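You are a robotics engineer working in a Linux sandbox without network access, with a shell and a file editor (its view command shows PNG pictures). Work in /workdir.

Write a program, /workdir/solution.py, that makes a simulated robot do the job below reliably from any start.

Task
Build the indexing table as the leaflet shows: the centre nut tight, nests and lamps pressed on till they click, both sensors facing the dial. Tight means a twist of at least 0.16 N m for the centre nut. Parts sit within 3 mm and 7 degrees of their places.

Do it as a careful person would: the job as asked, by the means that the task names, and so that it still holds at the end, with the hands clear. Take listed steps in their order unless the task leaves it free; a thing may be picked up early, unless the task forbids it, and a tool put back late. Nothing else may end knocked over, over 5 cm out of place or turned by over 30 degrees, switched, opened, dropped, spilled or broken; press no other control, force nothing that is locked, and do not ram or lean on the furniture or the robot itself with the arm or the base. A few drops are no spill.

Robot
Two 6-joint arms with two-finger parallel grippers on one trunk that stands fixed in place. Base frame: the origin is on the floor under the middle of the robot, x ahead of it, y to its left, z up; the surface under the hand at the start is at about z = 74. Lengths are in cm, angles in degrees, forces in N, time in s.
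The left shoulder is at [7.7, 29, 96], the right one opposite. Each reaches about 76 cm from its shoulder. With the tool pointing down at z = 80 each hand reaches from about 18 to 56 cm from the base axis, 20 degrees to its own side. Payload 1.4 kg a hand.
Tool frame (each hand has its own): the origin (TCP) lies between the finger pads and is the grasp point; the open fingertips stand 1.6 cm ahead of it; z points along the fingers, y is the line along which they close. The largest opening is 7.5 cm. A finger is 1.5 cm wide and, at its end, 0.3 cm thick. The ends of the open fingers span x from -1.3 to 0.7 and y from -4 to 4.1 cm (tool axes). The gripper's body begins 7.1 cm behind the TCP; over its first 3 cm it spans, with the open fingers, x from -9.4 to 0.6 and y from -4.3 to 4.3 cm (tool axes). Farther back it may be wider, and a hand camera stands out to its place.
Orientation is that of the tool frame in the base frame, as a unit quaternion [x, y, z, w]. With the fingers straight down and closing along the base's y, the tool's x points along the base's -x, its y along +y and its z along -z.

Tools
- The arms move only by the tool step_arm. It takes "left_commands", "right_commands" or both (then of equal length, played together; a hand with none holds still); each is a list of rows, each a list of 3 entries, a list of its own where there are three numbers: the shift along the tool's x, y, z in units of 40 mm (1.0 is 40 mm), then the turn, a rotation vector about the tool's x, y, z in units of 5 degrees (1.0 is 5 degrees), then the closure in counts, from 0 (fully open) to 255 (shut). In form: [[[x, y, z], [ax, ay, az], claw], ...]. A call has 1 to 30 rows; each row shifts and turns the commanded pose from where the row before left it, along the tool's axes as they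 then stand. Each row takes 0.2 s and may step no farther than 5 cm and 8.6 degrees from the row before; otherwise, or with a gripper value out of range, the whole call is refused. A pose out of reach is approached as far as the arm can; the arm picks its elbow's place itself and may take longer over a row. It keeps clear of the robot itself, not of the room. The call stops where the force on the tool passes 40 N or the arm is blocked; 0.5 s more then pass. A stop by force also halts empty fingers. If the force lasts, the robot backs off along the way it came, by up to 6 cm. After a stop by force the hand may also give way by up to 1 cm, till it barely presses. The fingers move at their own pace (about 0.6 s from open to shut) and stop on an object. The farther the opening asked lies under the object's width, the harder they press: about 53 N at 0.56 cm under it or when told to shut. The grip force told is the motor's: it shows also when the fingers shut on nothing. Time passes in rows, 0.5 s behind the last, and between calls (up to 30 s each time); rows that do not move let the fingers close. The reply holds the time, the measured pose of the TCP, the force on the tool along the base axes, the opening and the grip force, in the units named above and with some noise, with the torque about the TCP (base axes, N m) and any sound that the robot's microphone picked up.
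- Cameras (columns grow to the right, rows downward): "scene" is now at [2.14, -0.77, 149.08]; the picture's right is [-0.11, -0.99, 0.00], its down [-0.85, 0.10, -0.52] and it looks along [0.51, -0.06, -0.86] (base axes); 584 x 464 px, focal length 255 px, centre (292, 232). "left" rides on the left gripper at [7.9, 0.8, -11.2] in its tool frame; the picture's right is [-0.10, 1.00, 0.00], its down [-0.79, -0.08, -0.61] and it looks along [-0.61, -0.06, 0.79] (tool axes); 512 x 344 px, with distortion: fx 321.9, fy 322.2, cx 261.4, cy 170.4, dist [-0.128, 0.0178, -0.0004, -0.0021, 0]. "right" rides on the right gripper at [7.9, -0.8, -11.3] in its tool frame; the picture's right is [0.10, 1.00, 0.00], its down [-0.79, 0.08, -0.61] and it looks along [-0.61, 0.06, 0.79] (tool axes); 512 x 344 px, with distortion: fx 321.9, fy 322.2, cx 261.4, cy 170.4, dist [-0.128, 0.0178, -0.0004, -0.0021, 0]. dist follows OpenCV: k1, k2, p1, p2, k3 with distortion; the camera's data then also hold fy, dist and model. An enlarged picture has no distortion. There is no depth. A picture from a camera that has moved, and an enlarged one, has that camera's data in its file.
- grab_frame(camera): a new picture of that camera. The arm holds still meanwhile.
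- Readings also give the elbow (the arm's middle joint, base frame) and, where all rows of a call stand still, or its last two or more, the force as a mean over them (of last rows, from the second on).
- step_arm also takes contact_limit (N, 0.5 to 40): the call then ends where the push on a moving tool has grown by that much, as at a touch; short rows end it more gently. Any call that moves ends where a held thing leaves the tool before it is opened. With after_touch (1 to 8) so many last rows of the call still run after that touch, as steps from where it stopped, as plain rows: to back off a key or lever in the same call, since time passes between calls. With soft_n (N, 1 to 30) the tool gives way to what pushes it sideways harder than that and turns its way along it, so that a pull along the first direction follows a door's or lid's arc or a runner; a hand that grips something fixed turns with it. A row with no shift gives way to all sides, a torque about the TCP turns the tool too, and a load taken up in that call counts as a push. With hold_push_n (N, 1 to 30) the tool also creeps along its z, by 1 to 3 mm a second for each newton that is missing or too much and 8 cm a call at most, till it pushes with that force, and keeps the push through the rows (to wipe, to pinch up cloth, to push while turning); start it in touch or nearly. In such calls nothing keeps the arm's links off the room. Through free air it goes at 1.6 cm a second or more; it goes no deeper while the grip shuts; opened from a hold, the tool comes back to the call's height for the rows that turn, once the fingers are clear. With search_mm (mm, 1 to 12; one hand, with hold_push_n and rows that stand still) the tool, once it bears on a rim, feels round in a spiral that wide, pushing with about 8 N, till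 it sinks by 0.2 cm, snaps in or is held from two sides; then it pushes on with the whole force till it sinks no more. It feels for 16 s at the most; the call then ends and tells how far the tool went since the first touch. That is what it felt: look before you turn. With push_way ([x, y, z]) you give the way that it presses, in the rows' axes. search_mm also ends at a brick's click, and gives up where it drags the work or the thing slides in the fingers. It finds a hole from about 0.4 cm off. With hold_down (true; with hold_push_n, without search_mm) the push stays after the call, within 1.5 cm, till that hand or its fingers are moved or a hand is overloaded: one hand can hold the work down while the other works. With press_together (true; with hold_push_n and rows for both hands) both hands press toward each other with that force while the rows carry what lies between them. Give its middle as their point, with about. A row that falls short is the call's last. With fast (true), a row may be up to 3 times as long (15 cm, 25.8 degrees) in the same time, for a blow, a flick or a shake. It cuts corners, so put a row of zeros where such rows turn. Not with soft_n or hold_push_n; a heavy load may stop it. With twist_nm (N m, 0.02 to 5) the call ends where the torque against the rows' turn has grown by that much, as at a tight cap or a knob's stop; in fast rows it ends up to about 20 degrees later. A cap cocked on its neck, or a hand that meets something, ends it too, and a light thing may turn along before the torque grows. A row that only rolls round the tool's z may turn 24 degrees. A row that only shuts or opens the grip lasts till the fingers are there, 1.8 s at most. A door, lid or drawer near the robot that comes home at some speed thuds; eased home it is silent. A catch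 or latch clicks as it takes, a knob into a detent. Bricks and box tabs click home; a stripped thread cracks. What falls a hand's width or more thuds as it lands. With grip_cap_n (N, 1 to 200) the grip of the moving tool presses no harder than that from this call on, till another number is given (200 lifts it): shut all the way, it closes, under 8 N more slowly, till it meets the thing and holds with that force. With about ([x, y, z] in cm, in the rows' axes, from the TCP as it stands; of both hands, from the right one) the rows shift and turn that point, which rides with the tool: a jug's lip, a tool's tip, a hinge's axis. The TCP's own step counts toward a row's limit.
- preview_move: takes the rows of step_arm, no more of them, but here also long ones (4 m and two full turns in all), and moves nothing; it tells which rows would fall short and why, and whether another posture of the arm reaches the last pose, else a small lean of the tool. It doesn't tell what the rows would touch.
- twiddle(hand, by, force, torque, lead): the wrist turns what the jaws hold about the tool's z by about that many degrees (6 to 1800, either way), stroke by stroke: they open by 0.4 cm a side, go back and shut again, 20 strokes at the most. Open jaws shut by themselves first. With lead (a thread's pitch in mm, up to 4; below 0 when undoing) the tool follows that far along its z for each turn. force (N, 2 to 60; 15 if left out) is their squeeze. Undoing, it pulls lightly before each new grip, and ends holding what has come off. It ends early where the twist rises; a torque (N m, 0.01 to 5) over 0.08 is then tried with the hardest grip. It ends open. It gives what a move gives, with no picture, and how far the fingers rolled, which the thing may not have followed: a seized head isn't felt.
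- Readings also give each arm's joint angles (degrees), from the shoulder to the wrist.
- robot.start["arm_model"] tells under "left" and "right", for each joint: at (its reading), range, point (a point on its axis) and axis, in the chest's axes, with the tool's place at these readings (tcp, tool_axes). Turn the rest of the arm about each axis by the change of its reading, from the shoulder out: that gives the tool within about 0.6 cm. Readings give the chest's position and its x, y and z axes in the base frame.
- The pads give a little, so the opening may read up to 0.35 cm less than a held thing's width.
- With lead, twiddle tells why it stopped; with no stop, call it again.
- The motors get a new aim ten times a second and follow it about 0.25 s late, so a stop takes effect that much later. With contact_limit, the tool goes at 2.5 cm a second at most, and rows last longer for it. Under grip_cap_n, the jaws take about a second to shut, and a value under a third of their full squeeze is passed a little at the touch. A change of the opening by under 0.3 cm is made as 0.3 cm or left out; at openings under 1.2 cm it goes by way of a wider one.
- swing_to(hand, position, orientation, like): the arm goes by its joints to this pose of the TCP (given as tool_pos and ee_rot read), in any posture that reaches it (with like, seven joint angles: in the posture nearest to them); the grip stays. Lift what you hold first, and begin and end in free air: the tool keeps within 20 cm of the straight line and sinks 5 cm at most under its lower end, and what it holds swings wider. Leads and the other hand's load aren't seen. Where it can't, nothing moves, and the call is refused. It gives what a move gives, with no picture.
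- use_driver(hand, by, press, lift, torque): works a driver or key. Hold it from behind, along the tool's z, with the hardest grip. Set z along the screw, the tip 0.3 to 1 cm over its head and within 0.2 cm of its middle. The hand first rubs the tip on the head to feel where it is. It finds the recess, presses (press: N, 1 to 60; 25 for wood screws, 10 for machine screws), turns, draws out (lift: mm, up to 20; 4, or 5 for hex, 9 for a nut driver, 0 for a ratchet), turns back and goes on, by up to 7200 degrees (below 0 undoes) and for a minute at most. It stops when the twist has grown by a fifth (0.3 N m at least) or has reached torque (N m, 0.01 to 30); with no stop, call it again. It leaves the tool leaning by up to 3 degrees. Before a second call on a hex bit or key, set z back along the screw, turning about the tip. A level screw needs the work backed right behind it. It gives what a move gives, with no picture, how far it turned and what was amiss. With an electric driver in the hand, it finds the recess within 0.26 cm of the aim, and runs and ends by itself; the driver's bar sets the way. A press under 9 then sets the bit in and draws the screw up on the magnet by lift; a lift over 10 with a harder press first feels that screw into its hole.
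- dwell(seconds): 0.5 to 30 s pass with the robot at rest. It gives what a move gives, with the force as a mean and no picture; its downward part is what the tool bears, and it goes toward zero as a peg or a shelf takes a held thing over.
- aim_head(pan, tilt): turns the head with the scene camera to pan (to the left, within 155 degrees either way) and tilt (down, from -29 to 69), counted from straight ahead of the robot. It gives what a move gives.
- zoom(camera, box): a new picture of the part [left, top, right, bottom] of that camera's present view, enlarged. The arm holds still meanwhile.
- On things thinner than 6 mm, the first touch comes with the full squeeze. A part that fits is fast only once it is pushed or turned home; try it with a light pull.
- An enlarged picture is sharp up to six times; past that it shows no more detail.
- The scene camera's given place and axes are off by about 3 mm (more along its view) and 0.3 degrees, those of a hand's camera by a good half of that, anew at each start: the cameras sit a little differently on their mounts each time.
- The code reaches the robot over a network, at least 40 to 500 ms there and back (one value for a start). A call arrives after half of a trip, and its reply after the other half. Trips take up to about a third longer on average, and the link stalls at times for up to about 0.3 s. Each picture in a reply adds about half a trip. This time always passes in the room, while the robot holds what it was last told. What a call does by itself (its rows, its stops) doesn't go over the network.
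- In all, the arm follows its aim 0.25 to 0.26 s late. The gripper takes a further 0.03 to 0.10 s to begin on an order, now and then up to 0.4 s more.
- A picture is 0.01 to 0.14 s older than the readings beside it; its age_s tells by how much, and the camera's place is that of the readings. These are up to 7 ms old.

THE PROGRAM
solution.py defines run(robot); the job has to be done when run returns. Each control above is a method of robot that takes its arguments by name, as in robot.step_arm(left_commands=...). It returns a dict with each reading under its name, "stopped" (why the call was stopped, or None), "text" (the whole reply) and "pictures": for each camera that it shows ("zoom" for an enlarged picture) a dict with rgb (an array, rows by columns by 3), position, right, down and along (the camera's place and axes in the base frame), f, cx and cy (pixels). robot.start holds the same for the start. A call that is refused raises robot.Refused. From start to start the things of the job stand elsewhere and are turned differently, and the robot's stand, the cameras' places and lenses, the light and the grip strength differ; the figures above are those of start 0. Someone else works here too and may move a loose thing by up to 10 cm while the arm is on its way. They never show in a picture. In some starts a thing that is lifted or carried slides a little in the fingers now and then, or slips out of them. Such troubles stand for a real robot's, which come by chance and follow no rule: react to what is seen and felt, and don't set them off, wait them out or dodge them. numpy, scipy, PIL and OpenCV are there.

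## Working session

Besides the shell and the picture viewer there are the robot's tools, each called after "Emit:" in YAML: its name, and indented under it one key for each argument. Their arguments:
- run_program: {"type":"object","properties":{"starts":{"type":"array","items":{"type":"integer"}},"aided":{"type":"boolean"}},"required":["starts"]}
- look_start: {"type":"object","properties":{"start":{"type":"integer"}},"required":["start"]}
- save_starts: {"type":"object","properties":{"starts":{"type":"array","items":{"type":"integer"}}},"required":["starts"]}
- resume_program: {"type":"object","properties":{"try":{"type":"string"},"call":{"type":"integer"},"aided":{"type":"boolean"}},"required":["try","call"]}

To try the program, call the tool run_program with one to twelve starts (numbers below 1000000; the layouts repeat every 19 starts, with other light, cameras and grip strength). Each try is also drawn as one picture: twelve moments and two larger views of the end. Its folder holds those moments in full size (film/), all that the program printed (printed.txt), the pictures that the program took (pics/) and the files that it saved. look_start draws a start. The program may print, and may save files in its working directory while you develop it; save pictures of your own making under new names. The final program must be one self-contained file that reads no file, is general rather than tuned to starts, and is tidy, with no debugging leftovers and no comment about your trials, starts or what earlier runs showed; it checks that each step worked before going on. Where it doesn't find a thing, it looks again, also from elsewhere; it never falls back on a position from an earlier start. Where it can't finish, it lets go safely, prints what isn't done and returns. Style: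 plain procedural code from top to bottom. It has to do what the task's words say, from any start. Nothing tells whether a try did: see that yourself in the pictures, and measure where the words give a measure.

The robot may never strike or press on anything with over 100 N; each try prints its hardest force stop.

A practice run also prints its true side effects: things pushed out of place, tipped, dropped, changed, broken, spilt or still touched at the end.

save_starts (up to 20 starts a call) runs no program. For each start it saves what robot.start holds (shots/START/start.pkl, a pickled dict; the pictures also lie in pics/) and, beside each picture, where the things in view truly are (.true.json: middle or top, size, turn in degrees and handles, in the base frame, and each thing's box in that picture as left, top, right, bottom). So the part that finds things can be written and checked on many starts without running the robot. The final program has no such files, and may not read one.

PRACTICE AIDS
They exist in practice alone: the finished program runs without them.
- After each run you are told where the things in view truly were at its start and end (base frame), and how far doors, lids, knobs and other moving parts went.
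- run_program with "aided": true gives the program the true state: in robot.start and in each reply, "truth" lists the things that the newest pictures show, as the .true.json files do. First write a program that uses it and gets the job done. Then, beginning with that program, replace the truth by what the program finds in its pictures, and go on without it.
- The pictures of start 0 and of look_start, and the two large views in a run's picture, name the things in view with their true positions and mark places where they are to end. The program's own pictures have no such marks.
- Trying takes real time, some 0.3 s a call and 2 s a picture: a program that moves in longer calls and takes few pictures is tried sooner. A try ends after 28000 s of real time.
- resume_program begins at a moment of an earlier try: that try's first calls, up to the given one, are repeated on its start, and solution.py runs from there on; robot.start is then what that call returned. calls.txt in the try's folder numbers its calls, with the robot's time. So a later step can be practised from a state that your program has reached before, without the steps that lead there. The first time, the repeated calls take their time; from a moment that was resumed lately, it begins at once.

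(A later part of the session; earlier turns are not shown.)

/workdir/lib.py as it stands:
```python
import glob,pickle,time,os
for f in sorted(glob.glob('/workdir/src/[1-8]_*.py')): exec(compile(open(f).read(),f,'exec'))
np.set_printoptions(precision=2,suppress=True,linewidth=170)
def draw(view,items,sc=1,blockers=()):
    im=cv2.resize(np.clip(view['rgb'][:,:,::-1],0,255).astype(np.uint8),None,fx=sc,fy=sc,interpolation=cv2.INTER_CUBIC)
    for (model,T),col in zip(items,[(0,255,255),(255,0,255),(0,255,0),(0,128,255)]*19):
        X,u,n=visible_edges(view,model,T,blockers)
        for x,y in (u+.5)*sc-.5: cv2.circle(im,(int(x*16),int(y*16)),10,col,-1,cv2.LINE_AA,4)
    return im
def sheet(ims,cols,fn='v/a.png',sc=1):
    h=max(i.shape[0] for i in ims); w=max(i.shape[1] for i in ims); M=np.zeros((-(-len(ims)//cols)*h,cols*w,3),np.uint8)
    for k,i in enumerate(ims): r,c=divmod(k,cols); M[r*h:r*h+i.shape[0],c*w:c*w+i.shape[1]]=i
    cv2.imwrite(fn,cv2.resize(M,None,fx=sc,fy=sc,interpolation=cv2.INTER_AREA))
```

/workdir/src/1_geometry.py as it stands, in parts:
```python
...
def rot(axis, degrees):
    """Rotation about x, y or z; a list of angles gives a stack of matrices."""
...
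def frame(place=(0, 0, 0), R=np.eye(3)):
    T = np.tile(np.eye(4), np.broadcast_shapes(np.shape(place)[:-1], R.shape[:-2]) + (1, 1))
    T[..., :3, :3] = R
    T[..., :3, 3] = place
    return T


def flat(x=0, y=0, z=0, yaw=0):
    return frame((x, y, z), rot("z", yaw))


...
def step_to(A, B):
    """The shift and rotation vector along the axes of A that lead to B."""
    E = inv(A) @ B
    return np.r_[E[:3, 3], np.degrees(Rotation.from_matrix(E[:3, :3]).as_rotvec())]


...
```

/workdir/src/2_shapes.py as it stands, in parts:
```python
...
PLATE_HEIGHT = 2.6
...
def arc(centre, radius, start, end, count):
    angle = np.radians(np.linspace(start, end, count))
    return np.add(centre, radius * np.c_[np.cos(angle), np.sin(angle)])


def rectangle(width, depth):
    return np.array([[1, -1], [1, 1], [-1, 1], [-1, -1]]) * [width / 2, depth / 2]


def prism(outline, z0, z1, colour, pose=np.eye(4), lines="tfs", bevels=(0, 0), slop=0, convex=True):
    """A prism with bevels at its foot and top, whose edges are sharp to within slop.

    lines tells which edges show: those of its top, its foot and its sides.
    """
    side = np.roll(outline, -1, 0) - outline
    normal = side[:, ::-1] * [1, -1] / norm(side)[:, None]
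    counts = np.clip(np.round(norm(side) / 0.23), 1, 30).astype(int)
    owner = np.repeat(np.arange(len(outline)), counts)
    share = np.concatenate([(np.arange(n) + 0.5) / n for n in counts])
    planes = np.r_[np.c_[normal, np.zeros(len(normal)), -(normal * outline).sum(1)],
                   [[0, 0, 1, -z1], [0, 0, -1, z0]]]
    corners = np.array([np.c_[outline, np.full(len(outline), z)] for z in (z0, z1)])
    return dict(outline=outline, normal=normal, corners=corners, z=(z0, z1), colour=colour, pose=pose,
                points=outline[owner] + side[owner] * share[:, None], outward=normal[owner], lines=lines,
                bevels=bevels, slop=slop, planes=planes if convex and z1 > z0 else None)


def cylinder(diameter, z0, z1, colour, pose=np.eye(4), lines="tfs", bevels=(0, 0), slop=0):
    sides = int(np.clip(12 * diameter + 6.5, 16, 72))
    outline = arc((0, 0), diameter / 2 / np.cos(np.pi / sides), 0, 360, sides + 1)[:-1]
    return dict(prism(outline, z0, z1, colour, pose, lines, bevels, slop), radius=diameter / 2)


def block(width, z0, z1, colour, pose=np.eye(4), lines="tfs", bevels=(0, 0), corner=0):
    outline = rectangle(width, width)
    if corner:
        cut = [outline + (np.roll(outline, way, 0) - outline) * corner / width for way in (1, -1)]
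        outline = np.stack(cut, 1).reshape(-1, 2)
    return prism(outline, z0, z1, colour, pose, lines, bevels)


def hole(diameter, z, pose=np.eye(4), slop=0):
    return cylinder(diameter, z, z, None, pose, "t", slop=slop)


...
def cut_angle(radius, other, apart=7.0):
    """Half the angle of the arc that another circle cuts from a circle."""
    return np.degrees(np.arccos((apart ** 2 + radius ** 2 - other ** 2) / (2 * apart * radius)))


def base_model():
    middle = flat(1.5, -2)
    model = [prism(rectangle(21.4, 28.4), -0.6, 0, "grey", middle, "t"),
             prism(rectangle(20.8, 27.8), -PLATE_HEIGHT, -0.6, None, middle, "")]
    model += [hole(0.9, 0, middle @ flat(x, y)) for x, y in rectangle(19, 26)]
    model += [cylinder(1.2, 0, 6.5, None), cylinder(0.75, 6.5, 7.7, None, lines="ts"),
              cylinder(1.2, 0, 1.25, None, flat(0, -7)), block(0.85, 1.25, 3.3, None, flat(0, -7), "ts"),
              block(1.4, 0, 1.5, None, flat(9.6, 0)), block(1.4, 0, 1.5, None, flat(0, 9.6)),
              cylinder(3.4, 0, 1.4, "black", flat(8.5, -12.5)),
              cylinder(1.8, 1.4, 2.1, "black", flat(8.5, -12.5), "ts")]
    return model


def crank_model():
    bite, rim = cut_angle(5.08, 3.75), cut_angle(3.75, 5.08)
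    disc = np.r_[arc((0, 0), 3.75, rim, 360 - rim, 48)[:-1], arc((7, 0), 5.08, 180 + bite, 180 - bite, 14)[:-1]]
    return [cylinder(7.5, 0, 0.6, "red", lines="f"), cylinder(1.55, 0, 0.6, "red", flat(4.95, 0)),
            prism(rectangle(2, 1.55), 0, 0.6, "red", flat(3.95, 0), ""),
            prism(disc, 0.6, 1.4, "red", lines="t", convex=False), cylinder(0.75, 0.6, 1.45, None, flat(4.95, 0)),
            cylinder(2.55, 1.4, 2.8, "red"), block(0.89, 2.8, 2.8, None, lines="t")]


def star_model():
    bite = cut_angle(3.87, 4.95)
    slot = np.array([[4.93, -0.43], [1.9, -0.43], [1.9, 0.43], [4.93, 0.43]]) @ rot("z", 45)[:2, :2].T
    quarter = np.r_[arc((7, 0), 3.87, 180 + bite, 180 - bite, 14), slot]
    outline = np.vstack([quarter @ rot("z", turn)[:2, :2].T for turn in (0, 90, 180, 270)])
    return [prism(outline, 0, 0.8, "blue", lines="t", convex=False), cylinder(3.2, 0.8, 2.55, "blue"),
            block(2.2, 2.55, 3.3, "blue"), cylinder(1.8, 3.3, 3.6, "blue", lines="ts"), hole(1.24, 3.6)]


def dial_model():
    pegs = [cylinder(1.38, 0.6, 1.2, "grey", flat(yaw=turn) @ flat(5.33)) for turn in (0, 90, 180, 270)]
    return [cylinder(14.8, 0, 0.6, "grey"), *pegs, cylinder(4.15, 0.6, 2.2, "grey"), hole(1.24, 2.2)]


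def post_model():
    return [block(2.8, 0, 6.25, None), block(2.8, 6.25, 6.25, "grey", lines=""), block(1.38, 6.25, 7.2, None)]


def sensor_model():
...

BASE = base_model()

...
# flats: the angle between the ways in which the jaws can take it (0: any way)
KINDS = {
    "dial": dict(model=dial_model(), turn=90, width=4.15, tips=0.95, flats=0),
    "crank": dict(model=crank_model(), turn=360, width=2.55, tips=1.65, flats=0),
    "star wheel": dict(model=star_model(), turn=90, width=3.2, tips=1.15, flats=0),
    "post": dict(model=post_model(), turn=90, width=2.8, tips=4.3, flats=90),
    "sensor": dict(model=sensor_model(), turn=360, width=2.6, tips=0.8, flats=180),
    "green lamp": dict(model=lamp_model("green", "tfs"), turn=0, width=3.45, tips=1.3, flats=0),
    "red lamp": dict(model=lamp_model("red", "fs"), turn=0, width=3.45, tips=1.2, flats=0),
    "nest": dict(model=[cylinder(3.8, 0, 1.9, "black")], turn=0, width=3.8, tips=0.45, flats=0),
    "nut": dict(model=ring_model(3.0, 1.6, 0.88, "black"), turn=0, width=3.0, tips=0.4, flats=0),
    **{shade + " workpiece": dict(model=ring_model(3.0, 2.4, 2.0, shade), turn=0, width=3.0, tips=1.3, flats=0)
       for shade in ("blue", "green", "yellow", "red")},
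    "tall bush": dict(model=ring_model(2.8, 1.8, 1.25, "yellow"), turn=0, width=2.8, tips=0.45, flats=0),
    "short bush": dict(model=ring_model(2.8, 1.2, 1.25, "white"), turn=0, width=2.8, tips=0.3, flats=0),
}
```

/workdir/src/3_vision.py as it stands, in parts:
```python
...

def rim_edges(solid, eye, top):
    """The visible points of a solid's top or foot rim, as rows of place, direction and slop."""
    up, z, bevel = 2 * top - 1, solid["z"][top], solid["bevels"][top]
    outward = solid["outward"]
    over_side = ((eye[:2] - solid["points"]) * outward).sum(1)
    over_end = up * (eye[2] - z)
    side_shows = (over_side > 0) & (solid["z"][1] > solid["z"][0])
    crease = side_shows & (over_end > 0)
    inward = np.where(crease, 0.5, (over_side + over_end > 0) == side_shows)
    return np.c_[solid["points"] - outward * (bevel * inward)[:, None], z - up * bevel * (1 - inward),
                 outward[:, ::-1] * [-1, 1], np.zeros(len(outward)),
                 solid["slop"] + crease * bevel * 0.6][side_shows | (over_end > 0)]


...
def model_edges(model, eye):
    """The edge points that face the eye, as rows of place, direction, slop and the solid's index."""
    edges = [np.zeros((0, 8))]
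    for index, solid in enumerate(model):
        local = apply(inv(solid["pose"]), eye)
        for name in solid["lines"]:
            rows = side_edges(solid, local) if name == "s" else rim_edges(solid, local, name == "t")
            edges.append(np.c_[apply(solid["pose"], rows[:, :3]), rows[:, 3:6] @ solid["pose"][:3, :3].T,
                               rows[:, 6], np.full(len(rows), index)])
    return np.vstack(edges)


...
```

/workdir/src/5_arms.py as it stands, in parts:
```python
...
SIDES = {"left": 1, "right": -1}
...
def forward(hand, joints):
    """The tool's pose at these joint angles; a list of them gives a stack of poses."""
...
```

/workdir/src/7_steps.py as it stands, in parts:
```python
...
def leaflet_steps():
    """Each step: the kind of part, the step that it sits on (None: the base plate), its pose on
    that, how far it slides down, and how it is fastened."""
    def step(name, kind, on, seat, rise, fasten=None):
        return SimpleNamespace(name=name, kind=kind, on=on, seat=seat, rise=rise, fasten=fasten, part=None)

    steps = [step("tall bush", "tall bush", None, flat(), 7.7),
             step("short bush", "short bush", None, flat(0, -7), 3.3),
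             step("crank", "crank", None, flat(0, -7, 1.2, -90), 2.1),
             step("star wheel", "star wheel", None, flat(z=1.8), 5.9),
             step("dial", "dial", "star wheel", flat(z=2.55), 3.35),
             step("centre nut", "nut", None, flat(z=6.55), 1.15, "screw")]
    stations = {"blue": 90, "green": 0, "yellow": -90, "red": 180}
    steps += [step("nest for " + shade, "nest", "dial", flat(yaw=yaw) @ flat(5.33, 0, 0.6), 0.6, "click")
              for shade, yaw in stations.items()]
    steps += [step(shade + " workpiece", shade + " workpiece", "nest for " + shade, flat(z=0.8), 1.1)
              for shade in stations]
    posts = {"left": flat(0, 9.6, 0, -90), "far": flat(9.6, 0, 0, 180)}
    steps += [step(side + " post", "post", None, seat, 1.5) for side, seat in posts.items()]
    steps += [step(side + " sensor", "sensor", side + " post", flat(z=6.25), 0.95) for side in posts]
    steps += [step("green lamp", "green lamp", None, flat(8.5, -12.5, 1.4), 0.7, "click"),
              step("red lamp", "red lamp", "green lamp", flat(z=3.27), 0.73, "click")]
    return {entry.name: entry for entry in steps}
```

View /workdir/v/a.png

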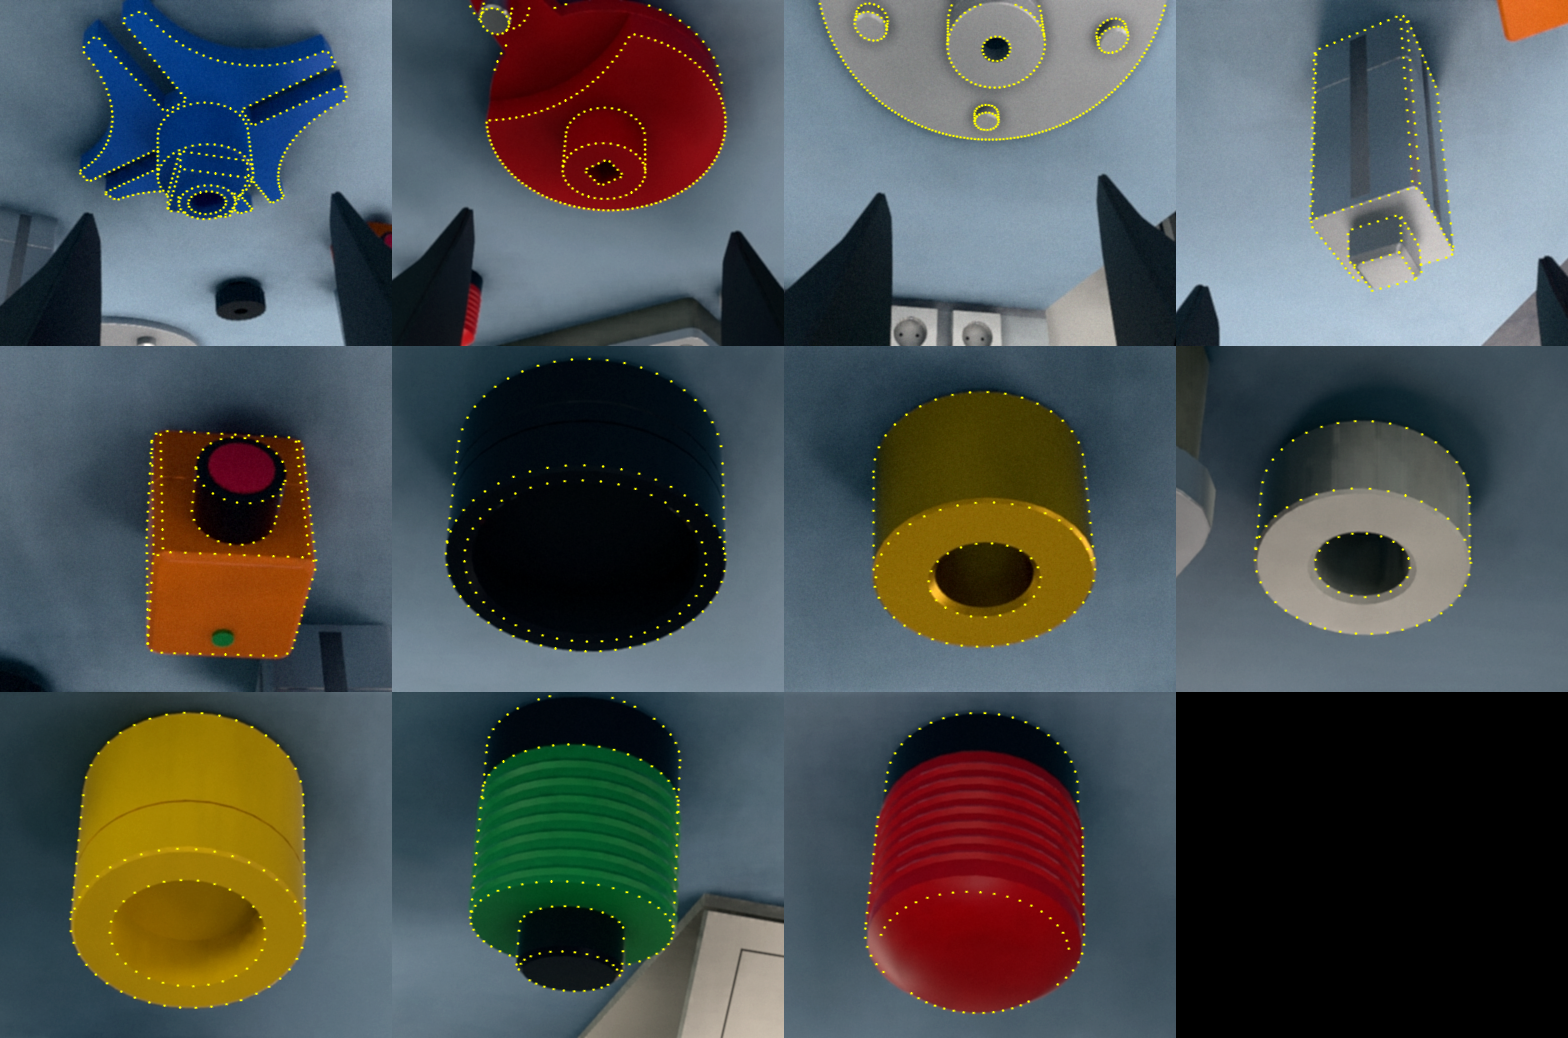

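```bash
cd /workdir && python3 - <<'E'
s=open('src/2_shapes.py').read()
a=s.index('def base_model'); b=s.index('BASE = base_model()')
s=s[:a]+'''def base_model():
    middle, lamp = flat(1.5, -2), flat(8.5, -12.5)
    model = [prism(rectangle(21.4, 28.4), -0.6, 0, "grey", middle, "t", (0, 0.03)),
             prism(rectangle(20.8, 27.8), -PLATE_HEIGHT, -0.6, None, middle, "")]
    model += [hole(0.9, 0, middle @ flat(x, y), 0.03) for x, y in rectangle(19, 26)]
    model += [cylinder(1.2, 0, 6.5, None, bevels=(0, 0.12)), cylinder(0.75, 6.5, 7.7, None, lines="ts", slop=0.04),
              cylinder(1.2, 0, 1.2, None, flat(0, -7)), block(0.85, 1.2, 3.3, None, flat(0, -7), "ts", (0, 0.1)),
              block(1.4, 0, 1.5, None, flat(9.6, 0), bevels=(0, 0.15)),
              block(1.4, 0, 1.5, None, flat(0, 9.6), bevels=(0, 0.15)),
              cylinder(3.4, 0, 1.4, "black", lamp, "Tfs"), cylinder(1.75, 1.4, 2.1, "black", lamp, "Ts", (0, 0.12))]
    return model


def crank_model():
    bite, rim = cut_angle(5.07, 3.78), cut_angle(3.78, 5.07)
    disc = np.r_[arc((0, 0), 3.78, rim, 360 - rim, 48)[:-1], arc((7, 0), 5.07, 180 + bite, 180 - bite, 14)[:-1]]
    return [cylinder(7.56, 0, 0.6, "red", lines="f"), cylinder(1.58, 0, 0.6, "red", flat(4.95, 0)),
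            prism(rectangle(2, 1.58), 0, 0.6, "red", flat(3.95, 0), ""),
            prism(disc, 0.6, 1.38, "red", lines="t", convex=False), cylinder(0.72, 0.6, 1.42, None, flat(4.95, 0)),
            cylinder(2.56, 1.38, 2.8, "red"), block(0.88, 2.8, 2.8, None, lines="t")]


def star_model():
    bite = cut_angle(3.87, 4.95)
    slot = np.array([[4.93, -0.43], [1.72, -0.43], [1.72, 0.43], [4.93, 0.43]]) @ rot("z", 45)[:2, :2].T
    quarter = np.r_[arc((7, 0), 3.87, 180 + bite, 180 - bite, 14), slot]
    outline = np.vstack([quarter @ rot("z", turn)[:2, :2].T for turn in (0, 90, 180, 270)])
    return [prism(outline, 0, 0.8, "blue", lines="t", convex=False), cylinder(3.18, 0.8, 2.6, "blue"),
            block(2.18, 2.6, 3.3, "blue"), cylinder(1.8, 3.3, 3.6, "blue", lines="ts"), hole(1.24, 3.6, slop=0.03)]


def dial_model():
    pegs = [cylinder(1.34, 0.6, 1.2, "grey", flat(yaw=turn) @ flat(5.35), bevels=(0, 0.05)) for turn in range(0, 360, 90)]
    return [cylinder(14.8, 0, 0.6, "grey"), *pegs, cylinder(4.16, 0.6, 2.2, "grey"), hole(1.22, 2.2)]


def post_model():
    return [block(2.8, 0, 6.2, None, corner=0.1), block(2.8, 6.2, 6.2, "grey", lines=""),
            block(1.38, 6.2, 7.2, None, bevels=(0, 0.17))]


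def sensor_model():
    lens = frame((0, 0, 1.8), rot("y", 90))
    return [block(2.6, 0, 2.7, "orange", bevels=(0.03, 0.03), corner=0.11), cylinder(1.38, 1.3, 2.2, "black", lens)]


def lamp_model(colour):
    foot = cylinder(3.3, 0, 1.0, "black", bevels=(0.06, 0), slop=0.01)
    if colour == "red":
        return [foot, cylinder(3.42, 1.0, 3.8, colour, lines="Ts", bevels=(0, 0.47), slop=0.03)]
    return [foot, cylinder(3.38, 1.0, 3.25, colour, lines="ts", slop=0.03),
            cylinder(1.75, 3.25, 4.0, "black", bevels=(0, 0.12))]


def ring_model(diameter, height, bore, colour, bevels, slop):
    return [cylinder(diameter, 0, height, colour, bevels=bevels), hole(bore, height, slop=slop)]


'''+s[b:]
a=s.index('KINDS = {')
s=s[:a]+'''KINDS = {
    "dial": dict(model=dial_model(), turn=90, width=4.16, tips=0.95, flats=0),
    "crank": dict(model=crank_model(), turn=360, width=2.56, tips=1.65, flats=0),
    "star wheel": dict(model=star_model(), turn=90, width=3.18, tips=1.15, flats=0),
    "post": dict(model=post_model(), turn=90, width=2.8, tips=4.3, flats=90),
    "sensor": dict(model=sensor_model(), turn=360, width=2.6, tips=0.8, flats=180),
    "green lamp": dict(model=lamp_model("green"), turn=0, width=3.35, tips=1.3, flats=0),
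    "red lamp": dict(model=lamp_model("red"), turn=0, width=3.35, tips=1.2, flats=0),
    "nest": dict(model=[cylinder(3.8, 0, 1.9, "black", lines="Tfs", bevels=(0.05, 0.02))],
                 turn=0, width=3.8, tips=0.45, flats=0),
    "nut": dict(model=ring_model(3.0, 1.6, 0.88, "black", (0.05, 0.05), 0.05), turn=0, width=3.0, tips=0.4, flats=0),
    **{shade + " workpiece": dict(model=ring_model(3.0, 2.4, 2.0, shade, (0.09, 0.04), 0),
                                  turn=0, width=3.0, tips=1.3, flats=0) for shade in ("blue", "green", "yellow", "red")},
    "tall bush": dict(model=ring_model(2.8, 1.8, 1.35, "yellow", (0.03, 0.05), 0.06), turn=0, width=2.8, tips=0.45, flats=0),
    "short bush": dict(model=ring_model(2.8, 1.2, 1.3, "white", (0.03, 0.03), 0.06), turn=0, width=2.8, tips=0.3, flats=0),
}

'''
s=s.replace("lines tells which edges show: those of its top, its foot and its sides.","lines tells which edges show: those of its top (T: only in outline), its foot and its sides.")
open('src/2_shapes.py','w').write(s)
s=open('src/3_vision.py').read()
s=s.replace('''def rim_edges(solid, eye, top):
    """The visible points of a solid's top or foot rim, as rows of place, direction and slop."""
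''','''def rim_edges(solid, eye, name):
    """The visible points of a solid's top or foot rim, as rows of place, direction and slop."""
    top = name != "f"
''').replace('''[side_shows | (over_end > 0)]''','''[(side_shows | (over_end > 0)) & ~(crease & (name == "T"))]''').replace('rim_edges(solid, local, name == "t")','rim_edges(solid, local, name)')
open('src/3_vision.py','w').write(s)
E
sed -i 's/flat(z=2.55), 3.35/flat(z=2.6), 3.3/; s/flat(z=6.55), 1.15/flat(z=6.6), 1.1/; s/flat(5.33, 0, 0.6)/flat(5.35, 0, 0.6)/; s/flat(z=6.25), 0.95/flat(z=6.2), 1.0/; s/flat(z=3.27), 0.73/flat(z=3.25), 0.75/' src/7_steps.py
cat > t7.py <<'E'
from lib import *
import sys
def jac(hand,q):
    T=forward(hand,q); return np.array([np.r_[T[:3,:3]@(s:=step_to(T,forward(hand,q+e*1e-3)))[:3]/100,T[:3,:3]@np.radians(s[3:])]/np.radians(1e-3) for e in np.eye(6)])
for f in sys.argv[1:]:
    D=[d for d in pickle.load(open(f+'/dyn.pkl','rb')) if not d[7]]
    for h in SIDES:
        d=[x for x in D if x[0]==h]
        if len(d)<5: continue
        tau=np.array([jac(h,x[2])@np.r_[x[4],x[5]] for x in d]); lag=np.array([x[1]-x[2] for x in d]); way=np.array([x[3] for x in d])
        for j in range(6):
            k,c=np.polyfit(tau[:,j],lag[:,j],1); r=lag[:,j]-k*tau[:,j]-c
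            a,b=np.polyfit(way[:,j],lag[:,j],1)
            print(h,j+1,'deg/Nm %.2f off %.2f res %.2f'%(k,c,r.std()),' friction %.2f bias %.2f res %.2f'%(a,b,(lag[:,j]-a*way[:,j]-b).std()),'tau sd %.2f'%tau[:,j].std())
E
python3 t7.py runs/012_start5
```

```text
left 1 deg/Nm -0.11 off -0.05 res 0.16  friction 0.14 bias -0.02 res 0.09 tau sd 0.22
left 2 deg/Nm -0.30 off 0.39 res 0.52  friction 0.58 bias 0.04 res 0.32 tau sd 0.39
left 3 deg/Nm -0.29 off 0.12 res 0.39  friction 0.45 bias -0.14 res 0.26 tau sd 0.62
left 4 deg/Nm 0.30 off -0.26 res 0.40  friction 0.43 bias 0.01 res 0.26 tau sd 0.47
left 5 deg/Nm -0.22 off -0.02 res 0.31  friction 0.28 bias 0.01 res 0.14 tau sd 0.10
left 6 deg/Nm -1.43 off 0.00 res 0.32  friction 0.30 bias -0.01 res 0.15 tau sd 0.07
right 1 deg/Nm -0.13 off -0.13 res 0.18  friction 0.15 bias -0.07 res 0.11 tau sd 0.30
right 2 deg/Nm -0.48 off 0.31 res 0.57  friction 0.58 bias 0.10 res 0.36 tau sd 0.46
right 3 deg/Nm -0.15 off 0.02 res 0.56  friction 0.09 bias -0.05 res 0.57 tau sd 0.64
right 4 deg/Nm -0.17 off -0.14 res 0.40  friction 0.10 bias -0.06 res 0.41 tau sd 0.51
right 5 deg/Nm 0.95 off 0.05 res 0.33  friction 0.31 bias 0.07 res 0.16 tau sd 0.12
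right 6 deg/Nm -1.58 off -0.11 res 0.31  friction 0.29 bias -0.06 res 0.19 tau sd 0.08
```

```bash
cd /workdir && wc -l src/* && cat src/1_geometry.py src/2_shapes.py
```

```text
   82 src/1_geometry.py
  142 src/2_shapes.py
  251 src/3_vision.py
  129 src/4_survey.py
  244 src/5_arms.py
  154 src/6_plan.py
   27 src/7_steps.py
  102 src/8_job.py
 1131 total
"""Builds the indexing table of the leaflet with two arms and three cameras.

The head camera finds the base plate and the loose parts. Each arm is calibrated against the
base plate with its own camera. Every part is then measured on the bench, in the fingers and on
its seat by fitting a model of its edges to the hand camera's pictures.

Lengths are in cm and angles in degrees. A pose is a 4 x 4 matrix in the base frame.
"""
from types import SimpleNamespace

import cv2
import numpy as np
from scipy.ndimage import maximum_filter1d
from scipy.optimize import least_squares
from scipy.spatial import ConvexHull
from scipy.spatial.transform import Rotation

cv2.setNumThreads(1)


# ---------------------------------------------------------------- geometry

def rot(axis, degrees):
    """Rotation about x, y or z; a list of angles gives a stack of matrices."""
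    angle = np.radians(np.asarray(degrees, float))
    i, j = {"x": (1, 2), "y": (2, 0), "z": (0, 1)}[axis]
    R = np.tile(np.eye(3), angle.shape + (1, 1))
    R[..., i, i] = R[..., j, j] = np.cos(angle)
    R[..., j, i] = np.sin(angle)
    R[..., i, j] = -np.sin(angle)
    return R


def frame(place=(0, 0, 0), R=np.eye(3)):
    T = np.tile(np.eye(4), np.broadcast_shapes(np.shape(place)[:-1], R.shape[:-2]) + (1, 1))
    T[..., :3, :3] = R
    T[..., :3, 3] = place
    return T


def flat(x=0, y=0, z=0, yaw=0):
    return frame((x, y, z), rot("z", yaw))


def raised(T, height):
    return flat(z=height) @ T


def apply(T, points):
    return np.asarray(points, float) @ T[:3, :3].T + T[:3, 3]


def inv(T):
    return np.linalg.inv(T)


def nudged(T, step):
    """The pose after a shift and a rotation vector along its own axes."""
    return T @ frame(step[:3], Rotation.from_rotvec(np.radians(step[3:])).as_matrix())


def step_to(A, B):
    """The shift and rotation vector along the axes of A that lead to B."""
    E = inv(A) @ B
    return np.r_[E[:3, 3], np.degrees(Rotation.from_matrix(E[:3, :3]).as_rotvec())]


def yaw_of(T):
    return np.degrees(np.arctan2(T[1, 0], T[0, 0]))


def lean_of(T):
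    return np.degrees(np.arccos(np.clip(T[2, 2], -1, 1)))


def wrapped(angle, period=360):
    return (angle + period / 2) % period - period / 2


def norm(vector):
    return np.linalg.norm(vector, axis=-1)


# ---------------------------------------------------------------- shapes of the things

BENCH_Z = 74.0
PLATE_HEIGHT = 2.6
PLATE_Z = BENCH_Z + PLATE_HEIGHT


def arc(centre, radius, start, end, count):
    angle = np.radians(np.linspace(start, end, count))
    return np.add(centre, radius * np.c_[np.cos(angle), np.sin(angle)])


def rectangle(width, depth):
    return np.array([[1, -1], [1, 1], [-1, 1], [-1, -1]]) * [width / 2, depth / 2]


def prism(outline, z0, z1, colour, pose=np.eye(4), lines="tfs", bevels=(0, 0), slop=0, convex=True):
    """A prism with bevels at its foot and top, whose edges are sharp to within slop.

    lines tells which edges show: those of its top (T: only in outline), its foot and its sides.
    """
    side = np.roll(outline, -1, 0) - outline
    normal = side[:, ::-1] * [1, -1] / norm(side)[:, None]
    counts = np.clip(np.round(norm(side) / 0.23), 1, 30).astype(int)
    owner = np.repeat(np.arange(len(outline)), counts)
    share = np.concatenate([(np.arange(n) + 0.5) / n for n in counts])
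    planes = np.r_[np.c_[normal, np.zeros(len(normal)), -(normal * outline).sum(1)],
                   [[0, 0, 1, -z1], [0, 0, -1, z0]]]
    corners = np.array([np.c_[outline, np.full(len(outline), z)] for z in (z0, z1)])
    return dict(outline=outline, normal=normal, corners=corners, z=(z0, z1), colour=colour, pose=pose,
                points=outline[owner] + side[owner] * share[:, None], outward=normal[owner], lines=lines,
                bevels=bevels, slop=slop, planes=planes if convex and z1 > z0 else None)


def cylinder(diameter, z0, z1, colour, pose=np.eye(4), lines="tfs", bevels=(0, 0), slop=0):
    sides = int(np.clip(12 * diameter + 6.5, 16, 72))
    outline = arc((0, 0), diameter / 2 / np.cos(np.pi / sides), 0, 360, sides + 1)[:-1]
    return dict(prism(outline, z0, z1, colour, pose, lines, bevels, slop), radius=diameter / 2)


def block(width, z0, z1, colour, pose=np.eye(4), lines="tfs", bevels=(0, 0), corner=0):
    outline = rectangle(width, width)
    if corner:
        cut = [outline + (np.roll(outline, way, 0) - outline) * corner / width for way in (1, -1)]
        outline = np.stack(cut, 1).reshape(-1, 2)
    return prism(outline, z0, z1, colour, pose, lines, bevels)


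def hole(diameter, z, pose=np.eye(4), slop=0):
    return cylinder(diameter, z, z, None, pose, "t", slop=slop)


def placed(model, T):
    return [dict(solid, pose=T @ solid["pose"]) for solid in model]


def cut_angle(radius, other, apart=7.0):
    """Half the angle of the arc that another circle cuts from a circle."""
    return np.degrees(np.arccos((apart ** 2 + radius ** 2 - other ** 2) / (2 * apart * radius)))


def base_model():
    middle, lamp = flat(1.5, -2), flat(8.5, -12.5)
    model = [prism(rectangle(21.4, 28.4), -0.6, 0, "grey", middle, "t", (0, 0.03)),
             prism(rectangle(20.8, 27.8), -PLATE_HEIGHT, -0.6, None, middle, "")]
    model += [hole(0.9, 0, middle @ flat(x, y), 0.03) for x, y in rectangle(19, 26)]
    model += [cylinder(1.2, 0, 6.5, None, bevels=(0, 0.12)), cylinder(0.75, 6.5, 7.7, None, lines="ts", slop=0.04),
              cylinder(1.2, 0, 1.2, None, flat(0, -7)), block(0.85, 1.2, 3.3, None, flat(0, -7), "ts", (0, 0.1)),
              block(1.4, 0, 1.5, None, flat(9.6, 0), bevels=(0, 0.15)),
              block(1.4, 0, 1.5, None, flat(0, 9.6), bevels=(0, 0.15)),
              cylinder(3.4, 0, 1.4, "black", lamp, "Tfs"), cylinder(1.75, 1.4, 2.1, "black", lamp, "Ts", (0, 0.12))]
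    return model


def crank_model():
    bite, rim = cut_angle(5.07, 3.78), cut_angle(3.78, 5.07)
    disc = np.r_[arc((0, 0), 3.78, rim, 360 - rim, 48)[:-1], arc((7, 0), 5.07, 180 + bite, 180 - bite, 14)[:-1]]
    return [cylinder(7.56, 0, 0.6, "red", lines="f"), cylinder(1.58, 0, 0.6, "red", flat(4.95, 0)),
            prism(rectangle(2, 1.58), 0, 0.6, "red", flat(3.95, 0), ""),
            prism(disc, 0.6, 1.38, "red", lines="t", convex=False), cylinder(0.72, 0.6, 1.42, None, flat(4.95, 0)),
            cylinder(2.56, 1.38, 2.8, "red"), block(0.88, 2.8, 2.8, None, lines="t")]


def star_model():
    bite = cut_angle(3.87, 4.95)
    slot = np.array([[4.93, -0.43], [1.72, -0.43], [1.72, 0.43], [4.93, 0.43]]) @ rot("z", 45)[:2, :2].T
    quarter = np.r_[arc((7, 0), 3.87, 180 + bite, 180 - bite, 14), slot]
    outline = np.vstack([quarter @ rot("z", turn)[:2, :2].T for turn in (0, 90, 180, 270)])
    return [prism(outline, 0, 0.8, "blue", lines="t", convex=False), cylinder(3.18, 0.8, 2.6, "blue"),
            block(2.18, 2.6, 3.3, "blue"), cylinder(1.8, 3.3, 3.6, "blue", lines="ts"), hole(1.24, 3.6, slop=0.03)]


def dial_model():
    pegs = [cylinder(1.34, 0.6, 1.2, "grey", flat(yaw=turn) @ flat(5.35), bevels=(0, 0.05)) for turn in range(0, 360, 90)]
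    return [cylinder(14.8, 0, 0.6, "grey"), *pegs, cylinder(4.16, 0.6, 2.2, "grey"), hole(1.22, 2.2)]


def post_model():
    return [block(2.8, 0, 6.2, None, corner=0.1), block(2.8, 6.2, 6.2, "grey", lines=""),
            block(1.38, 6.2, 7.2, None, bevels=(0, 0.17))]


def sensor_model():
    lens = frame((0, 0, 1.8), rot("y", 90))
    return [block(2.6, 0, 2.7, "orange", bevels=(0.03, 0.03), corner=0.11), cylinder(1.38, 1.3, 2.2, "black", lens)]


def lamp_model(colour):
    foot = cylinder(3.3, 0, 1.0, "black", bevels=(0.06, 0), slop=0.01)
    if colour == "red":
        return [foot, cylinder(3.42, 1.0, 3.8, colour, lines="Ts", bevels=(0, 0.47), slop=0.03)]
    return [foot, cylinder(3.38, 1.0, 3.25, colour, lines="ts", slop=0.03),
            cylinder(1.75, 3.25, 4.0, "black", bevels=(0, 0.12))]


def ring_model(diameter, height, bore, colour, bevels, slop):
    return [cylinder(diameter, 0, height, colour, bevels=bevels), hole(bore, height, slop=slop)]


BASE = base_model()

# turn: the angle after which the part looks the same again (0: it is round)
# width: across the part where it is gripped; tips: height of the fingertips over its foot
# flats: the angle between the ways in which the jaws can take it (0: any way)
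KINDS = {
    "dial": dict(model=dial_model(), turn=90, width=4.16, tips=0.95, flats=0),
    "crank": dict(model=crank_model(), turn=360, width=2.56, tips=1.65, flats=0),
    "star wheel": dict(model=star_model(), turn=90, width=3.18, tips=1.15, flats=0),
    "post": dict(model=post_model(), turn=90, width=2.8, tips=4.3, flats=90),
    "sensor": dict(model=sensor_model(), turn=360, width=2.6, tips=0.8, flats=180),
    "green lamp": dict(model=lamp_model("green"), turn=0, width=3.35, tips=1.3, flats=0),
    "red lamp": dict(model=lamp_model("red"), turn=0, width=3.35, tips=1.2, flats=0),
    "nest": dict(model=[cylinder(3.8, 0, 1.9, "black", lines="Tfs", bevels=(0.05, 0.02))],
                 turn=0, width=3.8, tips=0.45, flats=0),
    "nut": dict(model=ring_model(3.0, 1.6, 0.88, "black", (0.05, 0.05), 0.05), turn=0, width=3.0, tips=0.4, flats=0),
    **{shade + " workpiece": dict(model=ring_model(3.0, 2.4, 2.0, shade, (0.09, 0.04), 0),
                                  turn=0, width=3.0, tips=1.3, flats=0) for shade in ("blue", "green", "yellow", "red")},
    "tall bush": dict(model=ring_model(2.8, 1.8, 1.35, "yellow", (0.03, 0.05), 0.06), turn=0, width=2.8, tips=0.45, flats=0),
    "short bush": dict(model=ring_model(2.8, 1.2, 1.3, "white", (0.03, 0.03), 0.06), turn=0, width=2.8, tips=0.3, flats=0),
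}
```

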